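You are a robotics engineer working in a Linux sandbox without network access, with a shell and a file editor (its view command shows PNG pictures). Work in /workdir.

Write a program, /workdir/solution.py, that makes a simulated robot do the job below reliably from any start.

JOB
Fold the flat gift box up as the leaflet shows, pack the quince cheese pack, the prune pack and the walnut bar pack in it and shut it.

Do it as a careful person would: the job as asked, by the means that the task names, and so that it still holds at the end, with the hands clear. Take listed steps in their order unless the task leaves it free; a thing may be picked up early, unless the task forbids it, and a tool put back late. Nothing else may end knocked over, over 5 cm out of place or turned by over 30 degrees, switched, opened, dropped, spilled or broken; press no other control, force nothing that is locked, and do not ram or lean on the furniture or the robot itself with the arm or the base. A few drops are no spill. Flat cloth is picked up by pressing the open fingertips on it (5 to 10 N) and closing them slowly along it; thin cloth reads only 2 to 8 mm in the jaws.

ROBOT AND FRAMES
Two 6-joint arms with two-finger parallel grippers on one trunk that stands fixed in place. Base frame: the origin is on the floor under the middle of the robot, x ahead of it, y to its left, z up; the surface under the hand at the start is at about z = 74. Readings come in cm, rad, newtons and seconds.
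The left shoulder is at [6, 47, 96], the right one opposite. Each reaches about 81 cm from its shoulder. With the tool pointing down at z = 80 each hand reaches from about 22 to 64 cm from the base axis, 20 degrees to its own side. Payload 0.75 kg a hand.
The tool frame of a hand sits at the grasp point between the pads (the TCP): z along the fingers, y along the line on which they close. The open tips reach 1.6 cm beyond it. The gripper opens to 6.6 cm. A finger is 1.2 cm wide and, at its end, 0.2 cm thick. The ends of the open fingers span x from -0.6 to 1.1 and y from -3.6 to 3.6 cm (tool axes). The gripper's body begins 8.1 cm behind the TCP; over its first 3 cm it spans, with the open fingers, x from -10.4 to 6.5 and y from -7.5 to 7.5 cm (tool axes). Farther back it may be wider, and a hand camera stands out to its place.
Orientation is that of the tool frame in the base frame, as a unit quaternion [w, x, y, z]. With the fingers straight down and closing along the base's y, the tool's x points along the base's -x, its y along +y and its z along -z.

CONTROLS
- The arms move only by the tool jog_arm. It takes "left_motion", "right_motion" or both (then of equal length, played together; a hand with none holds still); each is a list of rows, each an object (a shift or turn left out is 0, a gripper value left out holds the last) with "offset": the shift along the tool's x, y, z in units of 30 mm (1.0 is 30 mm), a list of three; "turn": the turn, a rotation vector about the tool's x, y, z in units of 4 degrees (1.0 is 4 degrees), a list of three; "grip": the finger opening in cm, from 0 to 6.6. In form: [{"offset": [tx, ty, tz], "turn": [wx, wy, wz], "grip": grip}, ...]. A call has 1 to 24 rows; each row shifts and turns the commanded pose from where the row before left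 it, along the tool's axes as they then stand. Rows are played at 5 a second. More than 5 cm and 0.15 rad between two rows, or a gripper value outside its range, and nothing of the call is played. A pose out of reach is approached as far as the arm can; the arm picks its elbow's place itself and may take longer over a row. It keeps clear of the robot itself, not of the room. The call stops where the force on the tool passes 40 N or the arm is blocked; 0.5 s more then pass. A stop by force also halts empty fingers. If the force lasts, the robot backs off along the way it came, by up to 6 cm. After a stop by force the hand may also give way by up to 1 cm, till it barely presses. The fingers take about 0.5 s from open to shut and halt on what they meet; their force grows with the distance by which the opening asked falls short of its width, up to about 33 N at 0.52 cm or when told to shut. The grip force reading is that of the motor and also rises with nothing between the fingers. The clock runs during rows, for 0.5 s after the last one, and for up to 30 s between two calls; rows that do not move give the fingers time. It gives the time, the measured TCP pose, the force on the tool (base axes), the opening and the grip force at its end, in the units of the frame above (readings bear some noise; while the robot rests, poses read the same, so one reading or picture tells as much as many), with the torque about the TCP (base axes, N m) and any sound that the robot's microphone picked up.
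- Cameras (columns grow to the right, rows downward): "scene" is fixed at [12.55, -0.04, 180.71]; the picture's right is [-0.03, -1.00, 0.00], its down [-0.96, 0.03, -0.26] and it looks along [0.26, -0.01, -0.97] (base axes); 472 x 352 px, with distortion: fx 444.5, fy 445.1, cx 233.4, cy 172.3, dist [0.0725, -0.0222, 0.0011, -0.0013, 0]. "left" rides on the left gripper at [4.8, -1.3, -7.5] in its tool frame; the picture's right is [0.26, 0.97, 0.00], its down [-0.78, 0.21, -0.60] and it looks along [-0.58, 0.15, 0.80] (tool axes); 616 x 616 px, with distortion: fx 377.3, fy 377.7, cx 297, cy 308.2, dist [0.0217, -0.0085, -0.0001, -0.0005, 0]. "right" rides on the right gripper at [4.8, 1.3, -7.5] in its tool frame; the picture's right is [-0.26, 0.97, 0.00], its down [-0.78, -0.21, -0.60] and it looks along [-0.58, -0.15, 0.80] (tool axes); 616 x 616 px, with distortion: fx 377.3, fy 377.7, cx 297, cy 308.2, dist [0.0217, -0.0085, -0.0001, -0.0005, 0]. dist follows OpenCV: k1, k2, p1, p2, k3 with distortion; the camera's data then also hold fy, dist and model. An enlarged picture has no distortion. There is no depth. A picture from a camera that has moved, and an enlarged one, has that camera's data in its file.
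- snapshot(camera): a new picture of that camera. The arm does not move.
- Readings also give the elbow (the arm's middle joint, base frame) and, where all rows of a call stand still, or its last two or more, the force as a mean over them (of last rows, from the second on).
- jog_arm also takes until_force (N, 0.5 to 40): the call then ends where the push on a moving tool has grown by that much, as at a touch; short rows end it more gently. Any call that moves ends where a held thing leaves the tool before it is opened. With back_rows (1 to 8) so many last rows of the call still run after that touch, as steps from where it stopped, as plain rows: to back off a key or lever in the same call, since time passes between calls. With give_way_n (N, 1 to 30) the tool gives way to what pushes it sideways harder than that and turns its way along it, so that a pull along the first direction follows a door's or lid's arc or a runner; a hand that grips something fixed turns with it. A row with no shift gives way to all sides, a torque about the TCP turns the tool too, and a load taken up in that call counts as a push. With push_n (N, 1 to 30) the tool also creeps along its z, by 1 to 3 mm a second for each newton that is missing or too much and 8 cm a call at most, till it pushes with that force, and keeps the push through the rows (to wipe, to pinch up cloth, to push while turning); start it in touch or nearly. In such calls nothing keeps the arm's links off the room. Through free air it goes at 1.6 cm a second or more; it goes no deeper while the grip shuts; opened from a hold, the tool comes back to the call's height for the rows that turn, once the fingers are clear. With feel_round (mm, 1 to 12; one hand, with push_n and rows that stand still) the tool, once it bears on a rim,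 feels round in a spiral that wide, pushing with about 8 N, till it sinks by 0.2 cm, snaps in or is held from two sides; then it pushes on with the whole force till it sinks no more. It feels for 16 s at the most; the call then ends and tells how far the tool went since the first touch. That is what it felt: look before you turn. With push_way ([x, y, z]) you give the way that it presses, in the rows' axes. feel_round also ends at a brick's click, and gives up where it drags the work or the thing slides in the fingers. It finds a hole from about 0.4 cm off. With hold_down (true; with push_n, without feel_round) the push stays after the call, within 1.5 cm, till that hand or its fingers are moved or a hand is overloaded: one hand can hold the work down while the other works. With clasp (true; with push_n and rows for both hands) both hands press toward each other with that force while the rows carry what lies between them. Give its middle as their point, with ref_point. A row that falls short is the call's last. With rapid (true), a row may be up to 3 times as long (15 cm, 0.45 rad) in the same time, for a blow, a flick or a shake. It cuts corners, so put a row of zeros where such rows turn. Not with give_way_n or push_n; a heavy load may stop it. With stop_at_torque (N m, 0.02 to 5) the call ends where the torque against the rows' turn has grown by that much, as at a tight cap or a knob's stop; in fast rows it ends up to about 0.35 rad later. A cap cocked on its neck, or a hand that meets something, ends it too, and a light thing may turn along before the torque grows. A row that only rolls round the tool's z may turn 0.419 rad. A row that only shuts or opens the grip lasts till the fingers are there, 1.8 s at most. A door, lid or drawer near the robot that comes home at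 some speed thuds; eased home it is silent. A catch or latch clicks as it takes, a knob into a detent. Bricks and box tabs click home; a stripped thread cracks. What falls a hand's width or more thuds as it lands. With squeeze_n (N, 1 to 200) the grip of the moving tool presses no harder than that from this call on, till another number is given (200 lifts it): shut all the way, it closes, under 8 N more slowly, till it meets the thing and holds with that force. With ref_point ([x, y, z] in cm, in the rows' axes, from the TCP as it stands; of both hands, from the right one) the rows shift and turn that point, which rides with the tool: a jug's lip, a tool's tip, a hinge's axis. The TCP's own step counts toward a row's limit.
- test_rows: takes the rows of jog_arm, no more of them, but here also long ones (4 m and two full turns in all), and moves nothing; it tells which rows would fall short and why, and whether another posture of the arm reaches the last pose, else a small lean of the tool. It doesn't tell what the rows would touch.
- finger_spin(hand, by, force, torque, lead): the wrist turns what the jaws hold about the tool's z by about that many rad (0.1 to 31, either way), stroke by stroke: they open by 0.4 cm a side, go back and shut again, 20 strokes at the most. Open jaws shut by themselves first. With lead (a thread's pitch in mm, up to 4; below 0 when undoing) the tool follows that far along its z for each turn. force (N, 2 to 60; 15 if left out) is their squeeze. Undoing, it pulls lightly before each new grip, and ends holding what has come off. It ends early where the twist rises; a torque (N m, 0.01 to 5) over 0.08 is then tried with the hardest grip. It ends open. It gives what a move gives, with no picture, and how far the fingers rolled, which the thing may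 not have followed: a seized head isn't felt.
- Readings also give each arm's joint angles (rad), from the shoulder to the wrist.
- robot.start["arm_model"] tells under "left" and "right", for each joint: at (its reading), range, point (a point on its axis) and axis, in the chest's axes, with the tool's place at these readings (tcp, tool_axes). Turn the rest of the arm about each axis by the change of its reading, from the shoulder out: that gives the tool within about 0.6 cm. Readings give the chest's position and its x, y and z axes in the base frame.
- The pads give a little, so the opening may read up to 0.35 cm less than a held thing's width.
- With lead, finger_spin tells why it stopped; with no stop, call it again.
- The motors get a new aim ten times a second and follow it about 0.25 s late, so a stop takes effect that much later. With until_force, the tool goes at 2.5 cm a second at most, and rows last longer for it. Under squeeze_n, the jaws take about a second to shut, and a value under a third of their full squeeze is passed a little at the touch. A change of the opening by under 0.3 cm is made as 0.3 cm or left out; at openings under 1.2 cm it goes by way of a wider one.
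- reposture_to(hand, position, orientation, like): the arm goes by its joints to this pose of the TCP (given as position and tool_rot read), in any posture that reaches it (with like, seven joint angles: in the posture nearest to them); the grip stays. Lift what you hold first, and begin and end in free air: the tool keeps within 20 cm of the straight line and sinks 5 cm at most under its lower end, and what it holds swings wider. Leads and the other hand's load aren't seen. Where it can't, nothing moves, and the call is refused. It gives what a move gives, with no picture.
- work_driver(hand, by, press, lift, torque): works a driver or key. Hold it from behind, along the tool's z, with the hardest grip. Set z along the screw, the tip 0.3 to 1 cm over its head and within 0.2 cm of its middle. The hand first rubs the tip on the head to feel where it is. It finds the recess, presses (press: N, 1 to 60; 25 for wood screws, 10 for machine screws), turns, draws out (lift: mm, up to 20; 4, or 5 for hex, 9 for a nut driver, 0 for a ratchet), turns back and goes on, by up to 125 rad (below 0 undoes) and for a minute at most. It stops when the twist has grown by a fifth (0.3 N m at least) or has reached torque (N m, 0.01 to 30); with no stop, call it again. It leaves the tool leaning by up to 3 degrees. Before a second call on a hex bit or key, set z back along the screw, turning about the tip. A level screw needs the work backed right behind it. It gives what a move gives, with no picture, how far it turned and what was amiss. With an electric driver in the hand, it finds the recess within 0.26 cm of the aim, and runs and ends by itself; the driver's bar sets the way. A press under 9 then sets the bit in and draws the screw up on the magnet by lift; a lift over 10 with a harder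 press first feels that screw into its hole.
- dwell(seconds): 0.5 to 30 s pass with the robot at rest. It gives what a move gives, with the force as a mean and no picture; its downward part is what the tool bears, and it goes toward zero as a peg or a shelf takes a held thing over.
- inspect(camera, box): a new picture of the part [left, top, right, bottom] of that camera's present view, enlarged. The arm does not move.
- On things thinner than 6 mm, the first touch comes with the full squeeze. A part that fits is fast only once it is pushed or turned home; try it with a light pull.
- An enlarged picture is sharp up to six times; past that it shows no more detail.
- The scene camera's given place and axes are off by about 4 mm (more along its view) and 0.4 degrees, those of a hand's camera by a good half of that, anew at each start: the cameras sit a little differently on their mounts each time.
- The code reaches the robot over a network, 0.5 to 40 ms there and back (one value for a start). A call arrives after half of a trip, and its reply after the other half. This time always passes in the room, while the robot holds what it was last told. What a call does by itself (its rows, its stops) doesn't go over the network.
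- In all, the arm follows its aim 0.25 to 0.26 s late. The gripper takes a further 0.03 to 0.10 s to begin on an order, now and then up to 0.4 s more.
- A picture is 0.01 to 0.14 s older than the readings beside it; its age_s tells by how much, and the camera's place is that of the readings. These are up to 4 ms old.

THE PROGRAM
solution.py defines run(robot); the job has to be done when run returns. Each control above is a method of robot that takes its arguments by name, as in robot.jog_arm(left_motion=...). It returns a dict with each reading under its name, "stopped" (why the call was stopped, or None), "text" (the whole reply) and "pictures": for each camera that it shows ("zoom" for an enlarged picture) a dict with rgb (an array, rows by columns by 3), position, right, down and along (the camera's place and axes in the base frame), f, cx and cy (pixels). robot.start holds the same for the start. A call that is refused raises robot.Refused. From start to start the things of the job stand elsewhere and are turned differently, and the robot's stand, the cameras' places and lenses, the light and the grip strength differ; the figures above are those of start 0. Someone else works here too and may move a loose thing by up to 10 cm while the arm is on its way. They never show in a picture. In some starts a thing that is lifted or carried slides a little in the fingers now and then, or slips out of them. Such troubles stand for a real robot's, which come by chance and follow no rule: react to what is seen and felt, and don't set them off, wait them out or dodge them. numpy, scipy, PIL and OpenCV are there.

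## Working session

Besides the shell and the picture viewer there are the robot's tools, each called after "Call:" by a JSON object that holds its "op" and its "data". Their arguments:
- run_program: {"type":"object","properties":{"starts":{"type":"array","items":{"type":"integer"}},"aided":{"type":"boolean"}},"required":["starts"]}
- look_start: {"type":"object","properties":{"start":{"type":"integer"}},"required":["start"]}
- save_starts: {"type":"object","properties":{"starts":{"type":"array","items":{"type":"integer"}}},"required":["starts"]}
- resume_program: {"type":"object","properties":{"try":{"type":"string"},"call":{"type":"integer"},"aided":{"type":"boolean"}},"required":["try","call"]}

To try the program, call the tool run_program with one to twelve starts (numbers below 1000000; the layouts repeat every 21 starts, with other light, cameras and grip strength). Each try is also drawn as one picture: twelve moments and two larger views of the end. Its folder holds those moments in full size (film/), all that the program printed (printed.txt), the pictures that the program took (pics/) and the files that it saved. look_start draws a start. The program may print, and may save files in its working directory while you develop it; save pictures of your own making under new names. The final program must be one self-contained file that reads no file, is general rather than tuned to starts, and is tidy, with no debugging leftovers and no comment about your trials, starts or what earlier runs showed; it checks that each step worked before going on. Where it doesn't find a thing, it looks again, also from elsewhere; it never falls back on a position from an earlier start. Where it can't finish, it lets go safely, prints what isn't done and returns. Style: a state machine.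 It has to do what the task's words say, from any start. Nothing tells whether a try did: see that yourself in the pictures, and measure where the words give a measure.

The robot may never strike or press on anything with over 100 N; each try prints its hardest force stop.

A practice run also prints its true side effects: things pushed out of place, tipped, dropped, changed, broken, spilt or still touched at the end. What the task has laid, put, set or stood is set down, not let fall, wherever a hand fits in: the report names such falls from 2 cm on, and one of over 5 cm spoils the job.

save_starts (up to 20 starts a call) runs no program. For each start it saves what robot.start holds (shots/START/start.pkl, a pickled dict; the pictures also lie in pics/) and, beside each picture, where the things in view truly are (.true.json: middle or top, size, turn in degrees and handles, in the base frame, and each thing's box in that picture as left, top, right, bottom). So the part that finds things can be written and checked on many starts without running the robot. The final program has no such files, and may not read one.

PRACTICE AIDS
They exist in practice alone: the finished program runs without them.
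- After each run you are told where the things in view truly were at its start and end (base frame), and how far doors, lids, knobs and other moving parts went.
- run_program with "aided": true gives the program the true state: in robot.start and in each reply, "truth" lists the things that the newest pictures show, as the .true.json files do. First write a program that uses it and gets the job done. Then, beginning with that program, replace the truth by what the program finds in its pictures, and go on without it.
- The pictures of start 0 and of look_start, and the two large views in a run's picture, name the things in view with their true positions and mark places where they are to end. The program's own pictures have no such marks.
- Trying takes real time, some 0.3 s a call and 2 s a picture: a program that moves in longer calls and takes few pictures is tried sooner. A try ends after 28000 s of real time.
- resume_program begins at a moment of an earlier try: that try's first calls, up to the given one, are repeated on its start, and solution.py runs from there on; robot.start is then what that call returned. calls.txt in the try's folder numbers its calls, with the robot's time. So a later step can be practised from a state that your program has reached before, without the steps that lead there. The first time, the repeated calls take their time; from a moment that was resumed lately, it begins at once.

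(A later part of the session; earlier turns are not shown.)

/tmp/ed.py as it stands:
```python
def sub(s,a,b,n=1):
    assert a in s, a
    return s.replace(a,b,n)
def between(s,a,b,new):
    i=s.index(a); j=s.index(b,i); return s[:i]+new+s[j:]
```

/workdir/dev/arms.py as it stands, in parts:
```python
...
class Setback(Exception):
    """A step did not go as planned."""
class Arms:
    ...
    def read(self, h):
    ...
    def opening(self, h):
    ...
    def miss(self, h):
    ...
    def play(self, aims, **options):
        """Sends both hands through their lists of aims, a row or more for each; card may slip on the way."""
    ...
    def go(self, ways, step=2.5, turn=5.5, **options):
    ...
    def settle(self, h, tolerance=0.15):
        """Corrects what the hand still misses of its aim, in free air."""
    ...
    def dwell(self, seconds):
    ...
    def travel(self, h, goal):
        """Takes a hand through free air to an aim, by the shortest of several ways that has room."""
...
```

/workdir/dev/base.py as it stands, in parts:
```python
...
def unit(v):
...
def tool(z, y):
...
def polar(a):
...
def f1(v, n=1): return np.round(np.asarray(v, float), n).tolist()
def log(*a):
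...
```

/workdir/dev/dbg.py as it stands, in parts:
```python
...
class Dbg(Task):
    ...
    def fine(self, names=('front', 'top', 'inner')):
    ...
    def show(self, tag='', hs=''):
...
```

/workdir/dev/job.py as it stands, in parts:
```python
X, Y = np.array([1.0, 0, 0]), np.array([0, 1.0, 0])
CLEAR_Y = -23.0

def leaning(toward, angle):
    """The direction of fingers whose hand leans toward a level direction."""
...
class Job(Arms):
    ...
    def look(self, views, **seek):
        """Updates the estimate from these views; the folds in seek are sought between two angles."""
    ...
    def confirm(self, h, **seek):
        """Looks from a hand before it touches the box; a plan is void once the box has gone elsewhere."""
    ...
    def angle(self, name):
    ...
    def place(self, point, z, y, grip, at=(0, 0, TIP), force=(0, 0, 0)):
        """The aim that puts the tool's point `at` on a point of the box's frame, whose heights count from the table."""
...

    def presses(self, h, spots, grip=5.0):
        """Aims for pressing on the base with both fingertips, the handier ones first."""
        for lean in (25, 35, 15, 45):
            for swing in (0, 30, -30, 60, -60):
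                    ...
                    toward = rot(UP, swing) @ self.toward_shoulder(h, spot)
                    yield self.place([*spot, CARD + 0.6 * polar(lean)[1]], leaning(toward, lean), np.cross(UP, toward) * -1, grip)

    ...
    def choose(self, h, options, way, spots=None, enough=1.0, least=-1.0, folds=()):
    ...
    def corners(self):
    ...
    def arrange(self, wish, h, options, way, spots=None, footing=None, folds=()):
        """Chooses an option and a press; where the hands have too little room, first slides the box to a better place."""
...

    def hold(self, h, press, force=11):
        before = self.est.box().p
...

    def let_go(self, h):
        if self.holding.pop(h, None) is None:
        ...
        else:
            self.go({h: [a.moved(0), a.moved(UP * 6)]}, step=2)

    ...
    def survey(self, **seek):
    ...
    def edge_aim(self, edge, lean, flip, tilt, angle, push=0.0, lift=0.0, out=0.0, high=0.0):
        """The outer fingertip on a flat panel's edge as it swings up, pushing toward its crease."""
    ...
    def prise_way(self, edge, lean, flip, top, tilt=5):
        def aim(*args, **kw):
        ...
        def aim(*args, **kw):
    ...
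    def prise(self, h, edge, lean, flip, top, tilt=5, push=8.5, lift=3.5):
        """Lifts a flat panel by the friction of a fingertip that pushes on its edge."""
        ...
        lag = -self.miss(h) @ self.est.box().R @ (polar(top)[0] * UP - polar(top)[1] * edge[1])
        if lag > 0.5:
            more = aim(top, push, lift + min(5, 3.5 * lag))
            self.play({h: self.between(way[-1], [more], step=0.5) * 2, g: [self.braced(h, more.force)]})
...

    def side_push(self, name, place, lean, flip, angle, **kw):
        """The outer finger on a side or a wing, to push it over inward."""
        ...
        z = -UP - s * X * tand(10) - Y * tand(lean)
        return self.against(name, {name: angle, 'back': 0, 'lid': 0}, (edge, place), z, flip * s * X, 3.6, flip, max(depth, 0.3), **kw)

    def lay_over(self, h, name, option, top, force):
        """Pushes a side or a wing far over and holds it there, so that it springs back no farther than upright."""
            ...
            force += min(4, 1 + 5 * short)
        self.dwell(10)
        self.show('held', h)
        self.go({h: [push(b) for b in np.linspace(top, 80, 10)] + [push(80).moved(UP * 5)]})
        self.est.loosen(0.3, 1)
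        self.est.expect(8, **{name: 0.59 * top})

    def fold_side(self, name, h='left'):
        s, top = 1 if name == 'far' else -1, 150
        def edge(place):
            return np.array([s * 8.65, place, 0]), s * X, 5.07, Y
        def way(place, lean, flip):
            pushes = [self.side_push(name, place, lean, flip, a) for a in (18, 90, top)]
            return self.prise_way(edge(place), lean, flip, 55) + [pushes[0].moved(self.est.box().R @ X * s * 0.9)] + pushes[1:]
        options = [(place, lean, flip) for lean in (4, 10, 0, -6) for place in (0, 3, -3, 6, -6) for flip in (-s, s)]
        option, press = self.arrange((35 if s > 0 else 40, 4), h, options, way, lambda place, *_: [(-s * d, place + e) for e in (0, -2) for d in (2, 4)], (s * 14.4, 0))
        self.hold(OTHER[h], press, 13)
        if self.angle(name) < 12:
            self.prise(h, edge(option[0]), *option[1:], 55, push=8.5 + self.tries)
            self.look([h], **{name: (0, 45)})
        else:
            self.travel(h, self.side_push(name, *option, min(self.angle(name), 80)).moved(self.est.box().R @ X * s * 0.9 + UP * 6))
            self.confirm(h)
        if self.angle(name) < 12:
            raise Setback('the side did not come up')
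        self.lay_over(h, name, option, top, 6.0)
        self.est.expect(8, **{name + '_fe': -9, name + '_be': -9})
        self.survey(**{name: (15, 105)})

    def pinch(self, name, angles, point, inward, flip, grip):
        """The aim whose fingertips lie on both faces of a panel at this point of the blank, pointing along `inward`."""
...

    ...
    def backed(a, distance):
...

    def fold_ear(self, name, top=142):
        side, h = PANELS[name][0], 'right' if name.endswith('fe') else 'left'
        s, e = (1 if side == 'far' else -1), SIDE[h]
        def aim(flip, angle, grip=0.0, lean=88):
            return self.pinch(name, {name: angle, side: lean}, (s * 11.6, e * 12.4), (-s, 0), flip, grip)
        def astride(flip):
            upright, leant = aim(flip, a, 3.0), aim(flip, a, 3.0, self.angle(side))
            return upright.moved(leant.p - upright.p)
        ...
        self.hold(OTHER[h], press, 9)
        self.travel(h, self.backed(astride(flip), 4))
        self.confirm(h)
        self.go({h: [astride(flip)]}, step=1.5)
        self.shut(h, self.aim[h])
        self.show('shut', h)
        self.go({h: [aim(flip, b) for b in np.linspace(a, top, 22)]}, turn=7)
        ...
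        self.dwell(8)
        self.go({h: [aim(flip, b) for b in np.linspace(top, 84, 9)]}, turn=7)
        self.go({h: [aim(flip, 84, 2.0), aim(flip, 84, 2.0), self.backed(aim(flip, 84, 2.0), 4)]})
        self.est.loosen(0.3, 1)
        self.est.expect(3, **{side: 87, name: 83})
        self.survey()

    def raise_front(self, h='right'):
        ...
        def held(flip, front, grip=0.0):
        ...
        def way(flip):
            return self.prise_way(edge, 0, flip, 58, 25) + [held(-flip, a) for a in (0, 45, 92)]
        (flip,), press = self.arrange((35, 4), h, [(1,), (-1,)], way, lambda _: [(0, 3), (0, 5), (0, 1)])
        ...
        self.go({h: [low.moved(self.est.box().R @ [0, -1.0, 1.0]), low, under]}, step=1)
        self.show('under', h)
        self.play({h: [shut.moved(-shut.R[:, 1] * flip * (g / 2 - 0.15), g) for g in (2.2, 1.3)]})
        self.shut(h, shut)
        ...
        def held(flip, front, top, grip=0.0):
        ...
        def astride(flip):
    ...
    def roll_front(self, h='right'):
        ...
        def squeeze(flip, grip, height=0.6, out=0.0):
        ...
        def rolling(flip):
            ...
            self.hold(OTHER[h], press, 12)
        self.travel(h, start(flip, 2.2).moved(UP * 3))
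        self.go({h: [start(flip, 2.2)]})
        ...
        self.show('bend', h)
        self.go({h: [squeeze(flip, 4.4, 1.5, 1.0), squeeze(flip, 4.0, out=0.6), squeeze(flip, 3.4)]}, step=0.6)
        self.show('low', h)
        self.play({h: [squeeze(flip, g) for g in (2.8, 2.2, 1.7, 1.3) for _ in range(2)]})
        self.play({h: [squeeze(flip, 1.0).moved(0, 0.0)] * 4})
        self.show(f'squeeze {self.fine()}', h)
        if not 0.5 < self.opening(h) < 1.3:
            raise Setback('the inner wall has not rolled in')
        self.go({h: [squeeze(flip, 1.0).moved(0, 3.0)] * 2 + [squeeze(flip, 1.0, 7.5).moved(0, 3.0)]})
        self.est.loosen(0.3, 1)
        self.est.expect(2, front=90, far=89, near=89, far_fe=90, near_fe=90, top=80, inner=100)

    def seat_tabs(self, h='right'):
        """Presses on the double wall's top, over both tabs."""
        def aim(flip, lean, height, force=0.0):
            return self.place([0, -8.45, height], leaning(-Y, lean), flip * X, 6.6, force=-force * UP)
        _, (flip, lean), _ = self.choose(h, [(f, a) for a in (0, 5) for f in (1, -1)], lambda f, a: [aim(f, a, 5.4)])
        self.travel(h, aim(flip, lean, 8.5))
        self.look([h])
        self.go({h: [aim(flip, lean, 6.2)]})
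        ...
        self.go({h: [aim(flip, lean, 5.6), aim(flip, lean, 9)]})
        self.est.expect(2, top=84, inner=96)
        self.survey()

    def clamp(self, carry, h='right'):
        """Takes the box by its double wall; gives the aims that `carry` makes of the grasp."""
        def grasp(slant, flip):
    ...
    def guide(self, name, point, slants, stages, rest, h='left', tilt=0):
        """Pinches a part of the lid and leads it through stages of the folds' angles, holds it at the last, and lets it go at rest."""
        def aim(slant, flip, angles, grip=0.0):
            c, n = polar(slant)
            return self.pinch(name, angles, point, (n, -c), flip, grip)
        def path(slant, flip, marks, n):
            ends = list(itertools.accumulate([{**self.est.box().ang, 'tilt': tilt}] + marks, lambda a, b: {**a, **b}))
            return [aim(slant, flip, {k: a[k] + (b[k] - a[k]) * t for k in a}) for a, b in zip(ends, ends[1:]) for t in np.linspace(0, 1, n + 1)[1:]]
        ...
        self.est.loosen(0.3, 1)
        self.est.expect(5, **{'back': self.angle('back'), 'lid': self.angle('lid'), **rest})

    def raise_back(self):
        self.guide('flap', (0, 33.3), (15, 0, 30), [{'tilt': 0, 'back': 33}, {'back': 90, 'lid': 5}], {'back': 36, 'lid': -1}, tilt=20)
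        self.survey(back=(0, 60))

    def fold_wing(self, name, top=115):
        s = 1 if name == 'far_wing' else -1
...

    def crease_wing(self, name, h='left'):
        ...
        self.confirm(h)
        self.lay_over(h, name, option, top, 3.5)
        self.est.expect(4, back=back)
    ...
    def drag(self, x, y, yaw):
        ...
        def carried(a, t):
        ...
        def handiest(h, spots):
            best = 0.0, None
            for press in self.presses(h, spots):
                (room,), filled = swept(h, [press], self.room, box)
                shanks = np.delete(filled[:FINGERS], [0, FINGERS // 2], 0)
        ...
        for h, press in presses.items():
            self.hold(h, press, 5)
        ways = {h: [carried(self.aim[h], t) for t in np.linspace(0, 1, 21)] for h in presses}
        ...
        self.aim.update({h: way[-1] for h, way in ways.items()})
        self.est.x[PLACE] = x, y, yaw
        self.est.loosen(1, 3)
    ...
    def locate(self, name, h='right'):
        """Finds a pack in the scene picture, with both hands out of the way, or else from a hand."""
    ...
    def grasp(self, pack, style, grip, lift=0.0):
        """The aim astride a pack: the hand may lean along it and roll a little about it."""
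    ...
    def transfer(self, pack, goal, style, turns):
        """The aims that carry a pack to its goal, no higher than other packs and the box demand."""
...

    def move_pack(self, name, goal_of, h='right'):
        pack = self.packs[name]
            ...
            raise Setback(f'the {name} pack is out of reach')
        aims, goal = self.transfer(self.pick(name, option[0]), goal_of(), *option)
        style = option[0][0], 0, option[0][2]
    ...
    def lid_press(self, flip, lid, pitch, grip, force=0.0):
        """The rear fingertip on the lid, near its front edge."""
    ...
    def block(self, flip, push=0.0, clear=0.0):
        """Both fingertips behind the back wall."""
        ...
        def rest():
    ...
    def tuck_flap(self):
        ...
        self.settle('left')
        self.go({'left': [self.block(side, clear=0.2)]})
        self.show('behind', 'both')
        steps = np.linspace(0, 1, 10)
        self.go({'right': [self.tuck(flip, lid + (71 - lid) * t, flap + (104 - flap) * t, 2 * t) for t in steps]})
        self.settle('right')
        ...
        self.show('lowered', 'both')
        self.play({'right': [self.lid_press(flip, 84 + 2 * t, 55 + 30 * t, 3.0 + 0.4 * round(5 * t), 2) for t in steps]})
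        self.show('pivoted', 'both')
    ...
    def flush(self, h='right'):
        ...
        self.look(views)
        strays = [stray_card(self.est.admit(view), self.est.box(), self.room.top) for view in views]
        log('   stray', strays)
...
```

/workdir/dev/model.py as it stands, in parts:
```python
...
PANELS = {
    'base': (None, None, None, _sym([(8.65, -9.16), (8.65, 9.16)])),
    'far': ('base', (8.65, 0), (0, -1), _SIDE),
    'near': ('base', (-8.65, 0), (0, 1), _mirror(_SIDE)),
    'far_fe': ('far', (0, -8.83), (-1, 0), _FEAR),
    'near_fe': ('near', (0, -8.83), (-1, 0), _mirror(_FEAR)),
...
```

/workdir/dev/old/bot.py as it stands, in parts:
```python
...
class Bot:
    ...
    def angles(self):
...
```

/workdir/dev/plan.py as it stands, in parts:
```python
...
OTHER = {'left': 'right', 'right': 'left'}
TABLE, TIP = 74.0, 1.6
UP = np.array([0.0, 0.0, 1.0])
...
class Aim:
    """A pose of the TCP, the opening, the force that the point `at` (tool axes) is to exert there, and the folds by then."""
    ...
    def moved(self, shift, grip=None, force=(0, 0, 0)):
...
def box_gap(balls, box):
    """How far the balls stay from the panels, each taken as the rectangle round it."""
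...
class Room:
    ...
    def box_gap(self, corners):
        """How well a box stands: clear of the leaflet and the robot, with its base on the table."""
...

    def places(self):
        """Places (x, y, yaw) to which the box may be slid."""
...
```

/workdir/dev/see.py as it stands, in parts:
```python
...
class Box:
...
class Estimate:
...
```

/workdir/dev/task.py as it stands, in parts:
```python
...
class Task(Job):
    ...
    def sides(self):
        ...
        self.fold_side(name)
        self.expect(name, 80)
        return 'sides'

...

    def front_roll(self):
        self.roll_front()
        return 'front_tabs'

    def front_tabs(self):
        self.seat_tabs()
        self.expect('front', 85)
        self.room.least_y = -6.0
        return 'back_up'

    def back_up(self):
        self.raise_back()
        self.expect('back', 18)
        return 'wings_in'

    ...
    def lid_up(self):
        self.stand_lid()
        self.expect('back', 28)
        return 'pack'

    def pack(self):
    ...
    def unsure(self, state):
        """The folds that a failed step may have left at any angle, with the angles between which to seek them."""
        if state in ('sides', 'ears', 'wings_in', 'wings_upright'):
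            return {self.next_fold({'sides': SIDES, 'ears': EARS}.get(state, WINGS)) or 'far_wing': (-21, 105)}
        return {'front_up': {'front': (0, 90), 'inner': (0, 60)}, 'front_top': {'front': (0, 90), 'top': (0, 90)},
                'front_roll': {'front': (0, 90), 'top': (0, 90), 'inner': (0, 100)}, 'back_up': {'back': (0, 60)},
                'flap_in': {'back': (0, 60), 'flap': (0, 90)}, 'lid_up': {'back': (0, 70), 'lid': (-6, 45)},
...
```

```bash
cd /workdir/dev; cp job.py task.py plan.py old/; cat > /tmp/p1.py <<'E'
exec(open('/tmp/ed.py').read())
s=open('job.py').read()
s=sub(s,'''    def presses(self, h, spots, grip=5.0):
        """Aims for pressing on the base with both fingertips, the handier ones first."""
        for lean in (25, 35, 15, 45):''','''    def presses(self, h, spots, leans=(25, 35, 15, 45)):
        """Aims for pressing on the base with both fingertips, the handier ones first."""
        for lean in leans:''')
s=sub(s,"np.cross(UP, toward) * -1, grip)","np.cross(toward, UP), 5.0)")
s=between(s,"    def hold(self, h, press","    def let_go",'''    def bear(self, h, press, force):
        """Lowers a hand onto its aim until it presses about this hard, going by how the force's reading grows."""
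        self.go({h: [press.moved(UP * 1.2)]}, step=2)
        idle, sent = self.last[h + '_force'][2], force - 9
        for _ in range(4):
            self.go({h: [press.moved(0, force=-sent * UP)]})
            lack = force + idle - self.last[h + '_force'][2]
            self.show(f'bear {force} sent {sent:.0f} idle {idle:.0f}', h)
            if lack < 2:
                break
            sent += min(lack, 6)
        self.holding[h] = self.aim[h]
        if self.miss(h)[2] > 1.1:
            raise Setback('the pressing fingers did not get down')

    def hold(self, h, press, force):
        before = self.est.box().p
        self.travel(h, press.moved(UP * 6))
        self.confirm(h)
        self.bear(h, press.moved(self.est.box().p - before), force)

    def wipe(self, ways, force):
        """Leads pressing hands along their ways, pulling as hard as the friction of what they slide demands."""
        pulls = {h: 0.7 * force * (way[-1].p - way[0].p) / max(1.5, np.linalg.norm(way[-1].p - way[0].p)) for h, way in ways.items()}
        self.play({h: [a.moved(0, force=a.force + pulls[h] * min(1, i / 4)) for i, a in enumerate(way)] for h, way in ways.items()})
        self.show('wiped', 'both')
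        self.play({h: [self.aim[h].moved(-self.miss(h) * [1, 1, 0], force=self.aim[h].force)] for h in ways})
        self.aim.update({h: way[-1] for h, way in ways.items()})
        self.show('dragged', 'both')

''')
s=sub(s,'''            self.go({h: [a.moved(0), a.moved(UP * 6)]}, step=2)''','''            self.go({h: [a.moved(0, force=np.maximum(a.force, 0) * UP), a.moved(UP * 6)]}, step=2)''')
s=sub(s,"        if lag > 0.5:\n            more = aim(top, push, lift + min(5, 3.5 * lag))","        if lag > 0.9:\n            more = aim(top, push, lift + min(4, 2.5 * lag))")
s=sub(s,"z, flip * s * X, 3.6, flip, max(depth, 0.3), **kw)","z, flip * s * X, np.interp(angle, [25, 70], [6.6, 3.6]), flip,\n                            max(depth, 0.3), **kw)")
s=between(s,"    def lay_over","        self.dwell(10)\n        self.show('held'",'''    def lay_over(self, h, name, option, start, top, force, tolerance):
        """Pushes a side or a wing far over and holds it there, so that it springs back no farther than upright."""
        def push(angle, **kw):
            return self.side_push(name, *option, angle, **kw)
        outward = self.est.box().R @ X * -PANELS[name][2][1]
        self.go({h: [push(start).moved(outward * 1.3 + UP * 3), push(start).moved(outward * 1.0)]})
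        self.settle(h, 0.25)
        self.show('beside', h)
        self.go({h: [push(start)] + [push(b, push=min(2.5, (b - start) / 10)) for b in np.linspace(start, 134, 20)]})
        for _ in range(4):
            self.go({h: [push(top, push=force)]}, step=0.5)
            self.show('over', h)
            short = self.miss(h)[2]
            if short < tolerance or force > 16:
                break
            force += min(4, 1 + 5 * (short - tolerance))
''')
s=between(s,"    def fold_side","    def pinch",'''    def fold_side(self, name, h='left'):
        s, prised, start, top = 1 if name == 'far' else -1, 60, 17, 150
        def edge(place):
            return np.array([s * 8.65, place, 0]), s * X, 5.07, Y
        def way(place, lean, flip):
            pushes = [self.side_push(name, place, lean, flip, a) for a in (start, 90, top)]
            return self.prise_way(edge(place), lean, flip, prised) + [pushes[0].moved(self.est.box().R @ X * s)] + pushes[1:]
        options = [(place, lean, flip) for lean in (4, 10, 0, -6) for place in (0, 3, -3, 6, -6) for flip in (-s, s)]
        option, press = self.arrange((35 if s > 0 else 40, 4), h, options, way, lambda place, *_: [(-s * d, place + e) for e in (0, -2) for d in (2, 4)], (s * 14.4, 0))
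        self.hold(OTHER[h], press, 13)
        if self.angle(name) < 30:
            self.prise(h, edge(option[0]), *option[1:], prised, push=8.5 + self.tries)
            self.est.expect(8, **{name: 25})
            self.look([h])
        else:
            self.travel(h, self.side_push(name, *option, start).moved(self.est.box().R @ X * s * 1.3 + UP * 8))
            self.confirm(h)
        self.lay_over(h, name, option, start, top, 6.0 + self.tries, 0.5)
        self.est.expect(8, **{name + '_fe': -9, name + '_be': -9})
        self.survey(**{name: (0, 105)})

''')
s=sub(s,"def fold_ear(self, name, top=142):","def fold_ear(self, name, top=150):")
s=sub(s,"def aim(flip, angle, grip=0.0, lean=88):","def aim(flip, angle, grip=0.0, lean=90):")
s=sub(s,"upright, leant = aim(flip, a, 3.0), aim(flip, a, 3.0, self.angle(side))","upright, leant = aim(flip, a, 4.0), aim(flip, a, 4.0, self.angle(side))")
s=sub(s,'''        self.travel(h, self.backed(astride(flip), 4))
        self.confirm(h)
        self.go({h: [astride(flip)]}, step=1.5)
        self.shut(h, self.aim[h])''','''        self.travel(h, self.backed(astride(flip), 4))
        self.confirm(h, **{name: (a - 36, a + 36)} if self.tries else {})
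        a = self.angle(name)
        self.go({h: [self.backed(astride(flip), 4), astride(flip)]}, step=1.5)
        self.shut(h, self.aim[h])''')
s=sub(s,'''np.linspace(top, 84, 9)]}, turn=7)
        self.go({h: [aim(flip, 84, 2.0), aim(flip, 84, 2.0), self.backed(aim(flip, 84, 2.0), 4)]})''','''np.linspace(top, 89, 9)]}, turn=7)
        loose = aim(flip, 89, 2.0)
        self.go({h: [loose, loose, self.backed(loose, 4)]})''')
s=sub(s,"{side: 87, name: 83}","{side: 88, name: 88}")
s=between(s,"            return self.prise_way(edge, 0, flip, 58, 25)","        self.show('under', h)\n        self.play({h: [shut",'''            return self.prise_way(edge, 0, flip, 64, 25) + [held(-flip, a) for a in (0, 45, 92)]
        (flip,), press = self.arrange((35, 4), h, [(1,), (-1,)], way, lambda _: [(0, 3), (0, 5), (0, 1)])
        self.hold(OTHER[h], press, 13)
        self.est.expect(3, top=0)
        if self.tries:
            self.travel(h, self.edge_aim(edge, 0, flip, 25, 54, out=1.5, high=2))
            self.confirm(h, inner=(0, 60))
        if self.angle('inner') < 18:
            self.prise(h, edge, 0, flip, 64, 25, push=8 + self.tries)
            self.est.expect(3, front=0, top=0)
            self.look([h], inner=(0, 60))
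        if self.angle('inner') < 9:
            raise Setback('the inner wall did not come up')
        shut, frame = held(-flip, 0), self.est.box().R
        under = shut.moved(-shut.R[:, 1] * flip * 1.35, 3.0)
        def low(y, z, force=0.0):
            return self.place([0, y, z], shut.R[:, 2] @ frame, shut.R[:, 1] @ frame, 3.0, (0, flip * 1.5, TIP), -force * UP)
        self.go({h: [low(-21.2, 2.0), low(-20.8, 0.3, 1), low(-19.0, 0.4), under]}, step=1)
''')
s=between(s,"        self.go({h: [squeeze(flip, 4.4, 1.5, 1.0)","        self.est.loosen(0.3, 1)\n        self.est.expect(2, front=90",'''        self.go({h: [squeeze(flip, 4.4, 1.5, 1.0), squeeze(flip, 4.0, out=0.6), squeeze(flip, 3.4)]}, step=0.6)
        self.show('low', h)
        self.play({h: [squeeze(flip, g, z) for g, z in ((2.8, 0.7), (2.2, 1.0), (1.7, 1.4), (1.3, 1.8)) for _ in range(2)]})
        clicks = self.clicks
        for gently in (6, 10, 4, 8):
            self.play({h: [squeeze(flip, 1.0, 1.8).moved(0, 0.0)] * 4}, squeeze_n=200)
            self.show(f'squeeze {self.fine()}', h)
            if not 0.5 < self.opening(h) < 1.3:
                raise Setback('the inner wall has not rolled in')
            down = [squeeze(flip, 1.0, z).moved(0, 0.0, -f * gently * UP) for z, f in ((1.8, 0), (1.8, 0), (1.8, 0), (1.5, 0.5), (1.2, 1), (0.9, 1.2), (0.9, 1.2))]
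            self.play({h: down}, squeeze_n=gently)
            self.show(f'pushed {gently} {self.fine()} {self.last[h + "_grasp_force"]}', h)
            if self.clicks > clicks:
                break
            self.play({h: [squeeze(flip, 1.0, z).moved(0, 1.5) for z in (0.9, 0.9, 1.4, 1.8)]})
        self.go({h: [squeeze(flip, 1.0, 0.9).moved(0, 3.0)] * 2 + [squeeze(flip, 1.0, 7.5).moved(0, 3.0)]}, squeeze_n=200)
        self.show(f'rolled {self.fine()}', h)
''')
s=sub(s,'''        self.est.expect(2, top=84, inner=96)
        self.survey()
''','''        self.est.expect(2, top=84, inner=96)
''')
s=sub(s,'''            return self.pinch(name, angles, point, (n, -c), flip, grip)''','''            return self.pinch(name, angles, (point[0], point[1] + angles.get('pull', 0)), (n, -c), flip, grip)''')
s=sub(s,"[{**self.est.box().ang, 'tilt': tilt}] + marks","[{**self.est.box().ang, 'tilt': tilt, 'pull': 0}] + marks")
s=sub(s,'''        self.est.expect(5, **{'back': self.angle('back'), 'lid': self.angle('lid'), **rest})''','''        self.est.expect(5, **{name: rest.get(name, self.angle(name)) for name in HINGES if name in ('back', 'lid', *rest)})''')
s=between(s,"        self.guide('flap', (0, 33.3), (15, 0, 30)","    def fold_wing",'''        stages = [{'tilt': 0, 'back': max(33, self.angle('back') + 20)}, {'back': 90, 'lid': 5, 'pull': 0.5 + 0.4 * self.tries}]
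        self.guide('flap', (0, 33.3), (15, 0, 30), stages, {'back': 36, 'lid': -1, 'pull': 0}, tilt=20)
        self.survey(back=(3, 51), lid=(-6, 30))

''')
s=sub(s,"self.lay_over(h, name, option, top, 3.5)","self.lay_over(h, name, option, min(self.angle(name), 80), top, 3.5, 0.1)")
s=sub(s,"            for press in self.presses(h, spots):\n                (room,), filled","            for press in self.presses(h, spots, (15, 25, 35, 45)):\n                (room,), filled")
s=between(s,"            self.hold(h, press, 5)","        self.est.x[PLACE] = x, y, yaw",'''            self.hold(h, press, 7)
        self.wipe({h: [carried(self.aim[h], t) for t in np.linspace(0, 1, 21)] for h in presses}, 7)
''')
s=between(s,"    def move_pack","        aims, goal = self.transfer(self.pick",'''    def handling(self, pack, goal, h='right'):
        """The style of grasp, and the half turns, with which a pack can be carried to a goal; None if there is none."""
        def way(style, turns):
            aims, end = self.transfer(pack, goal, style, turns)
            ends = [aims[-1], self.grasp(end, (style[0], 0, style[2]), 6.0)]
            return [self.grasp(pack, style, 6.6, 9), self.grasp(pack, style, 6.6)] + aims[::3] + ends
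        styles = sorted(itertools.product(range(-36, 37, 12), range(-16, 17, 8), (1, -1)), key=lambda s: abs(s[0]) + 2.6 * abs(s[1]))
        room, option, _ = self.choose(h, list(itertools.product(styles, (0, 1, -1))), way, enough=1.2, least=-0.3)
        log('   pack', pack.name, room, option)
        return option

    def rake(self, name):
        """Slides a pack that no grasp reaches toward the open table, under pressing fingertips."""
        pack, box = self.packs[name], self.est.box()
        others = [other for other in self.packs.values() if other is not pack]
        def free(shift):
            there = Pack(name, *(pack.p + shift)[:2], pack.yaw, TABLE, pack.size)
            return (self.room.on_table(there.p[None] - 2 * X) and box_gap(there.balls(), box) > min(0.3, box_gap(pack.balls(), box) - 0.2)
                    and not any(other.covers(there.corners(), 0.3).any() for other in others))
        def press(lean, heading, flip):
            toward = np.array([*polar(heading), 0])
            R = tool(leaning(toward, lean), flip * np.cross(toward, UP))
            return Aim(pack.p + UP * (pack.size[2] + 0.6 * polar(lean)[1]) - R[:, 2] * TIP, R, 2.0)
        shifts = sorted((d * np.array([*polar(a), 0]) for a in range(0, 360, 30) for d in (5, 9)), key=lambda s: np.linalg.norm(pack.p + s - OPEN_TABLE))
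        for shift, h in itertools.product([s for s in shifts if free(s) and free(s / 2)][:6], ('right', 'left')):
            options = list(itertools.product((15, 30, 45), range(0, 360, 30), (1, -1)))
            _, option, _ = self.choose(h, options, lambda *o: [press(*o).moved(UP * 6), press(*o), press(*o).moved(shift)], least=0.3)
            if option is not None:
                log('   rake', h, f1(shift), option)
                self.travel(h, press(*option).moved(UP * 6))
                self.bear(h, press(*option), 5)
                self.wipe({h: [self.aim[h].moved(shift * t, force=self.aim[h].force) for t in np.linspace(0, 1, 13)]}, 5)
                return
        raise Setback(f'the {name} pack is out of reach')

    def move_pack(self, name, goal_of, h='right'):
        for _ in range(4):
            option = self.handling(self.packs[name], goal_of())
            if option is not None:
                break
            self.rake(name)
            self.locate(name)
        else:
            raise Setback(f'the {name} pack is out of reach')
''')
s=sub(s,"CLEAR_Y = -23.0","CLEAR_Y, OPEN_TABLE = -23.0, np.array([38.0, -28.0, TABLE])")
s=sub(s,"        self.go({'left': [self.block(side, clear=0.2)]})","        self.go({'left': [self.block(side, clear=-0.3)]})")
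s=between(s,"        self.go({'right': [self.tuck(flip, lid + (71 - lid)","        self.play({'right': [self.lid_press(flip, 84",'''        for deeper in (0, 0.5, 1.0):
            def tuck(*args):
                a = self.tuck(flip, *args)
                return a.moved(self.est.box().R @ Y * deeper, force=a.force)
            self.go({'right': [tuck(lid + (71 - lid) * t, flap + (104 - flap) * t, 2 * t) for t in steps]})
            self.settle('right')
            self.show('tucked', 'both')
            self.go({'right': [tuck(71 + 8 * t, 104 - 2 * t, 2) for t in steps[::2]] + [tuck(79 + 5 * t, 102 - 8 * t, 2) for t in steps[::2]]})
            self.show('lowered', 'both')
            if self.miss('right')[2] < 1.0:
                break
            lid, flap = 73, 94
''')
s=sub(s,"        strays = [stray_card(self.est.admit(view), self.est.box(), self.room.top) for view in views]","        strays = [stray_card(self.est.admit(view), self.est.box(), self.room.open_top()) for view in views]")
open('job.py','w').write(s)

s=open('plan.py').read()
s=sub(s,"    def places(self):",'''    def open_top(self):
        """The cells of the table's map that the leaflet cannot hide."""
        a, b = self.foot
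        along = unit(b - a)
        return self.top & ((plan_points(TABLE)[:, :2] - a) @ [along[1], -along[0]] < -1.5).reshape(MAP_SHAPE)

    def places(self):''')
open('plan.py','w').write(s)

s=open('task.py').read()
s=sub(s,"        self.expect(name, 80)\n        return 'sides'","        self.expect(name, 76)\n        return 'sides'")
s=between(s,"    def front_roll(self):","        self.room.least_y = -6.0",'''    def front_roll(self):
        self.roll_front()
        return 'front_tabs'

    def front_tabs(self):
        self.seat_tabs()
        self.survey(**{} if self.clicks else self.unsure('front_roll'))
        if not self.clicks:
            if self.angle('front') > 80:
                self.clamp(lambda a: [a])
                raise Setback('the tabs have not clicked')
            return self.again('front_roll')
        self.expect('front', 85)
''')
s=sub(s,"        self.expect('back', 18)","        self.expect('back', 24)")
s=sub(s,"        self.expect('back', 28)\n        return 'pack'","        self.expect('back', 28)\n        self.seat_tabs()\n        return 'pack'")
open('task.py','w').write(s)
E
python3 /tmp/p1.py
```

```text
(no output)
```

```bash
cd /workdir/dev; cat > /tmp/p2.py <<'E'
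exec(open('/tmp/ed.py').read())
s=open('task.py').read()
s=between(s,"    def front_roll(self):","        self.room.least_y = -6.0",'''    def front_roll(self):
        self.roll_front()
        self.seat_tabs()
        if not self.clicks and self.tries < 3:
            raise Setback('the tabs have not clicked')
        self.survey(**{} if self.clicks else self.unsure('front_roll'))
        self.expect('front', 85)
''')
s=sub(s,"        if state in ('sides', 'ears', 'wings_in', 'wings_upright'):\n            return {self.next_fold({'sides': SIDES, 'ears': EARS}.get(state, WINGS)) or 'far_wing': (-21, 105)}",
"""        name = self.next_fold({'sides': SIDES, 'ears': EARS, 'wings_in': WINGS, 'wings_upright': WINGS}.get(state, ()))
        if state == 'ears' and name:
            return {PANELS[name][0]: (66, 102), name: (-42, 102)}
        if state == 'wings_in':
            return {name: (0, 90) for name in WINGS}
        if name:
            return {name: (0, 105)}""")
s=sub(s,"{'front': (0, 90), 'top': (0, 90), 'inner': (0, 100)}, 'back_up': {'back': (0, 60)},","{'front': (9, 90), 'top': (27, 90), 'inner': (9, 108)}, 'back_up': {'back': (0, 60), 'lid': (-6, 30)},")
open('task.py','w').write(s)
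s=open('job.py').read()
s=between(s,"        self.travel(h, start(flip, 2.2).moved(UP * 3))","        self.play({h: [squeeze(flip, g, z) for g, z",'''        if self.angle('front') < 78:
            self.travel(h, start(flip, 2.2).moved(UP * 3))
            if self.tries:
                self.confirm(h)
            self.go({h: [start(flip, 2.2)]})
            self.settle(h, 0.3)
            self.go({h: [start(flip, 0)]})
            self.go({h: rolling(flip)}, step=0.6, turn=3)
            self.show('bend', h)
        else:
            self.travel(h, squeeze(flip, 4.4, 8, 1.0))
            self.confirm(h)
        self.go({h: [squeeze(flip, 4.4, 1.5, 1.0), squeeze(flip, 4.0, out=0.6), squeeze(flip, 3.4)]}, step=0.6)
        self.show('low', h)
''')
s=sub(s,"        clicks = self.clicks\n","")
s=sub(s,"if self.clicks > clicks:","if self.clicks:")
open('job.py','w').write(s)
E
python3 /tmp/p2.py; sed -n '/def roll_front/,/def clamp/p' job.py; cat /tmp/t1.py | head -40
```

```text
    def roll_front(self, h='right'):
        def on(flip, front, top, inner, tilt, grip, push=0.0, clear=0.0):
            Rp, tp = panel_frames({'front': front, 'top': top, 'inner': inner})['inner']
            point = Rp @ [0, -18.4, -0.3 - clear] + tp + UP * CARD / 2
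            return self.place(point, -UP + Y * tand(tilt), flip * Y, grip, (0, flip * grip / 2, TIP), push * Rp[:, 2])
        def start(flip, clear):
            return on(flip, *[self.angle(n) for n in ('front', 'top', 'inner')], 20, 6.0, clear=clear)
        def squeeze(flip, grip, height=0.6, out=0.0):
            return self.place([0, grip / 2 - 9.31 - out, height], -UP, flip * Y, grip)
        def rolling(flip):
            return [on(flip, 72, 65, 30, 20, 6.0, 1.5), on(flip, 90, 75, 35, 20, 5.6, 3), on(flip, 90, 88, 55, 3, 4.4, 4)]
        def way(flip):
            return [start(flip, 2.2)] + rolling(flip) + [squeeze(flip, 1.0)]
        (flip,), press = self.arrange((35, 4), h, [(1,), (-1,)], way, lambda _: [(0, 3), (0, 5), (0, 1)])
        if OTHER[h] not in self.holding:
            self.hold(OTHER[h], press, 12)
        if self.angle('front') < 78:
            self.travel(h, start(flip, 2.2).moved(UP * 3))
            if self.tries:
                self.confirm(h)
            self.go({h: [start(flip, 2.2)]})
            self.settle(h, 0.3)
            self.go({h: [start(flip, 0)]})
            self.go({h: rolling(flip)}, step=0.6, turn=3)
            self.show('bend', h)
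        else:
            self.travel(h, squeeze(flip, 4.4, 8, 1.0))
            self.confirm(h)
        self.go({h: [squeeze(flip, 4.4, 1.5, 1.0), squeeze(flip, 4.0, out=0.6), squeeze(flip, 3.4)]}, step=0.6)
        self.show('low', h)
        self.play({h: [squeeze(flip, g, z) for g, z in ((2.8, 0.7), (2.2, 1.0), (1.7, 1.4), (1.3, 1.8)) for _ in range(2)]})
        for gently in (6, 10, 4, 8):
            self.play({h: [squeeze(flip, 1.0, 1.8).moved(0, 0.0)] * 4}, squeeze_n=200)
            self.show(f'squeeze {self.fine()}', h)
            if not 0.5 < self.opening(h) < 1.3:
                raise Setback('the inner wall has not rolled in')
            down = [squeeze(flip, 1.0, z).moved(0, 0.0, -f * gently * UP) for z, f in ((1.8, 0), (1.8, 0), (1.8, 0), (1.5, 0.5), (1.2, 1), (0.9, 1.2), (0.9, 1.2))]
            self.play({h: down}, squeeze_n=gently)
            self.show(f'pushed {gently} {self.fine()} {self.last[h + "_grasp_force"]}', h)
            if self.clicks:
                break
            self.play({h: [squeeze(flip, 1.0, z).moved(0, 1.5) for z in (0.9, 0.9, 1.4, 1.8)]})
        self.go({h: [squeeze(flip, 1.0, 0.9).moved(0, 3.0)] * 2 + [squeeze(flip, 1.0, 7.5).moved(0, 3.0)]}, squeeze_n=200)
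        self.show(f'rolled {self.fine()}', h)
        self.est.loosen(0.3, 1)
        self.est.expect(2, front=90, far=89, near=89, far_fe=90, near_fe=90, top=80, inner=100)

    def seat_tabs(self, h='right'):
        """Presses on the double wall's top, over both tabs."""
        def aim(flip, lean, height, force=0.0):
            return self.place([0, -8.45, height], leaning(-Y, lean), flip * X, 6.6, force=-force * UP)
        _, (flip, lean), _ = self.choose(h, [(f, a) for a in (0, 5) for f in (1, -1)], lambda f, a: [aim(f, a, 5.4)])
        self.travel(h, aim(flip, lean, 8.5))
        self.look([h])
        self.go({h: [aim(flip, lean, 6.2)]})
        self.settle(h)
        self.go({h: [aim(flip, lean, 5.5, 4)]})
        self.go({h: [aim(flip, lean, 5.5, 10)]})
        self.dwell(2)
        self.show('seat ' + self.fine(), h)
        self.go({h: [aim(flip, lean, 5.6), aim(flip, lean, 9)]})
        self.est.expect(2, top=84, inner=96)

    def clamp(self, carry, h='right'):
exec(open('/workdir/dev/off.py').read())
import time
for n in range(21):
    f=sorted(glob.glob(f'/workdir/shots/{n}/pics/*scene*.true.json'))[0]
    T=json.load(open(f)); T=T if isinstance(T,list) else T.get('things',T)
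    st=pickle.load(open(f'/workdir/shots/{n}/start.pkl','rb'))
    class R: Refused=ValueError; start=st
    b=Task(R); w=View(st['pictures']['scene'],'scene'); w.screens=np.vstack([silhouette(h,b.posture(h),6.6) for h in HANDS])
    w.balance(np.median(colour_casts(w,TABLE) or [0]))
    b.room.foot,_=find_leaflet(w,TABLE); b.room.top,e=find_table(w,TABLE); b.room.near_edge=max(e,PLATE_EDGE)
    for x in T:
        if 'pack' in x['name']: nm=x['name'].split()[0]; b.packs[nm]=Pack(nm,*x['centre'][:2],math.radians(x['yaw']),TABLE)
        elif x['name']=='flat gift box': b.est.x[:3]=*x['centre'][:2],math.radians(x['yaw'])
    out=''; t=time.time()
    def stop(name,style): raise StopIteration(style)
    b.pick=stop; msgs=[]; log=lambda *a: msgs.append(a)
    for name in sorted(PACKS,key=lambda k:b.packs[k].p[1]):
        if b.packs[name].corners()[:,1].max()>CLEAR_Y:
            try: spot=b.parking(name); b.move_pack(name,lambda:spot)
            except StopIteration: out+=f' {name[0]}->({spot.p[0]:.0f},{spot.p[1]:.0f},{math.degrees(spot.yaw):.0f}) {msgs[-1][2]:.1f}{msgs[-1][3]}'; b.packs[name]=spot
            except Setback as e: out+=f' {name[0]} FAIL {e}'
    out+=' |'
    b.est.x[:3]=37.5,-5.5,0; b.est.expect(far=89,near=89,far_fe=90,near_fe=90,far_be=88,near_be=88,front=90,top=84,inner=96,back=42,lid=15,flap=68,far_wing=92,near_wing=92)
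    for name in PACKS:
        try: b.move_pack(name,lambda:b.berth(name))
        except StopIteration: out+=f' {msgs[-1][2]:.1f}{msgs[-1][3]}'
        except Setback as e: out+=f' {name[0]} FAIL {e}'
    print(n,out.replace(', ',','),'%.1fs'%(time.time()-t))
```

```bash
cd /workdir/dev; ls -la; wc -l base.py kin.py model.py see.py plan.py arms.py job.py task.py dbg.py e1.py; cat mk; cat e1.py
```

```text
total 172
drwxr-xr-x 3 agent agent  4096 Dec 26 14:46 .
drwxr-xr-x 8 agent agent  4096 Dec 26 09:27 ..
-rw-r--r-- 1 agent agent  9095 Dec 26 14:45 arms.py
-rw-r--r-- 1 agent agent  1852 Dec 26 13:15 base.py
-rw-r--r-- 1 agent agent  5979 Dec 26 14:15 dbg.py
-rw-r--r-- 1 agent agent   166 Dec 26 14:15 e1.py
-rw-r--r-- 1 agent agent 52422 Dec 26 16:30 job.py
-rw-r--r-- 1 agent agent  2820 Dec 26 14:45 kin.py
-rwxr-xr-x 1 agent agent   129 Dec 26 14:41 l
-rwxr-xr-x 1 agent agent   789 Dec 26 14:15 mk
-rw-r--r-- 1 agent agent  2260 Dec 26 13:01 model.py
-rw-r--r-- 1 agent agent  3340 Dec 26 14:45 off.py
drwxr-xr-x 2 agent agent  4096 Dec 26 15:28 old
-rw-r--r-- 1 agent agent  6620 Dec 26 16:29 plan.py
-rwxr-xr-x 1 agent agent  1266 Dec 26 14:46 s
-rw-r--r-- 1 agent agent 23897 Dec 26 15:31 see.py
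-rw-r--r-- 1 agent agent  8604 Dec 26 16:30 task.py
-rwxr-xr-x 1 agent agent   559 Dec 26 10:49 tt
-rwxr-xr-x 1 agent agent   748 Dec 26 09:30 v
-rw-r--r-- 1 agent agent   531 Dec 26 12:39 x.py
    39 base.py
    45 kin.py
    37 model.py
   397 see.py
   142 plan.py
   197 arms.py
   963 job.py
   217 task.py
    76 dbg.py
     4 e1.py
  2117 total
#!/usr/bin/env python3
import sys,glob,base64,pickle,py_compile,os
os.chdir('/workdir/dev'); a=sys.argv[1:]
src='\n\n'.join(open(f).read() for f in ['base.py','kin.py','model.py','see.py','plan.py','arms.py','job.py','task.py','dbg.py']+[x for x in a if x.endswith('.py')])
rest=[x for x in a if not x.endswith('.py')]
if rest:
    f=sorted(glob.glob(f'/workdir/runs/{rest[0].zfill(3)}*/ck_{rest[1]}.pkl'))[-1]; raw=open(f,'rb').read()
    src+=f'\nRESUME=({rest[1]!r},{base64.b64encode(raw)!r})\n'; print('resume',f.split('/')[-2],'call',pickle.loads(raw)['n'])
src+='''
_run=run
def run(robot):
    import traceback
    try: _run(robot)
    except Exception: log(traceback.format_exc()[-700:])
'''
open('../solution.py','w').write(src); py_compile.compile('../solution.py',doraise=True)
def run(robot):
    b = Dbg(robot)
    b.work(re.sub(r'\d+$', '', b.resumed) if b.resumed else 'orient')
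    log('END', b.angs(True), 'real=%d' % (time.time() - T0))
```

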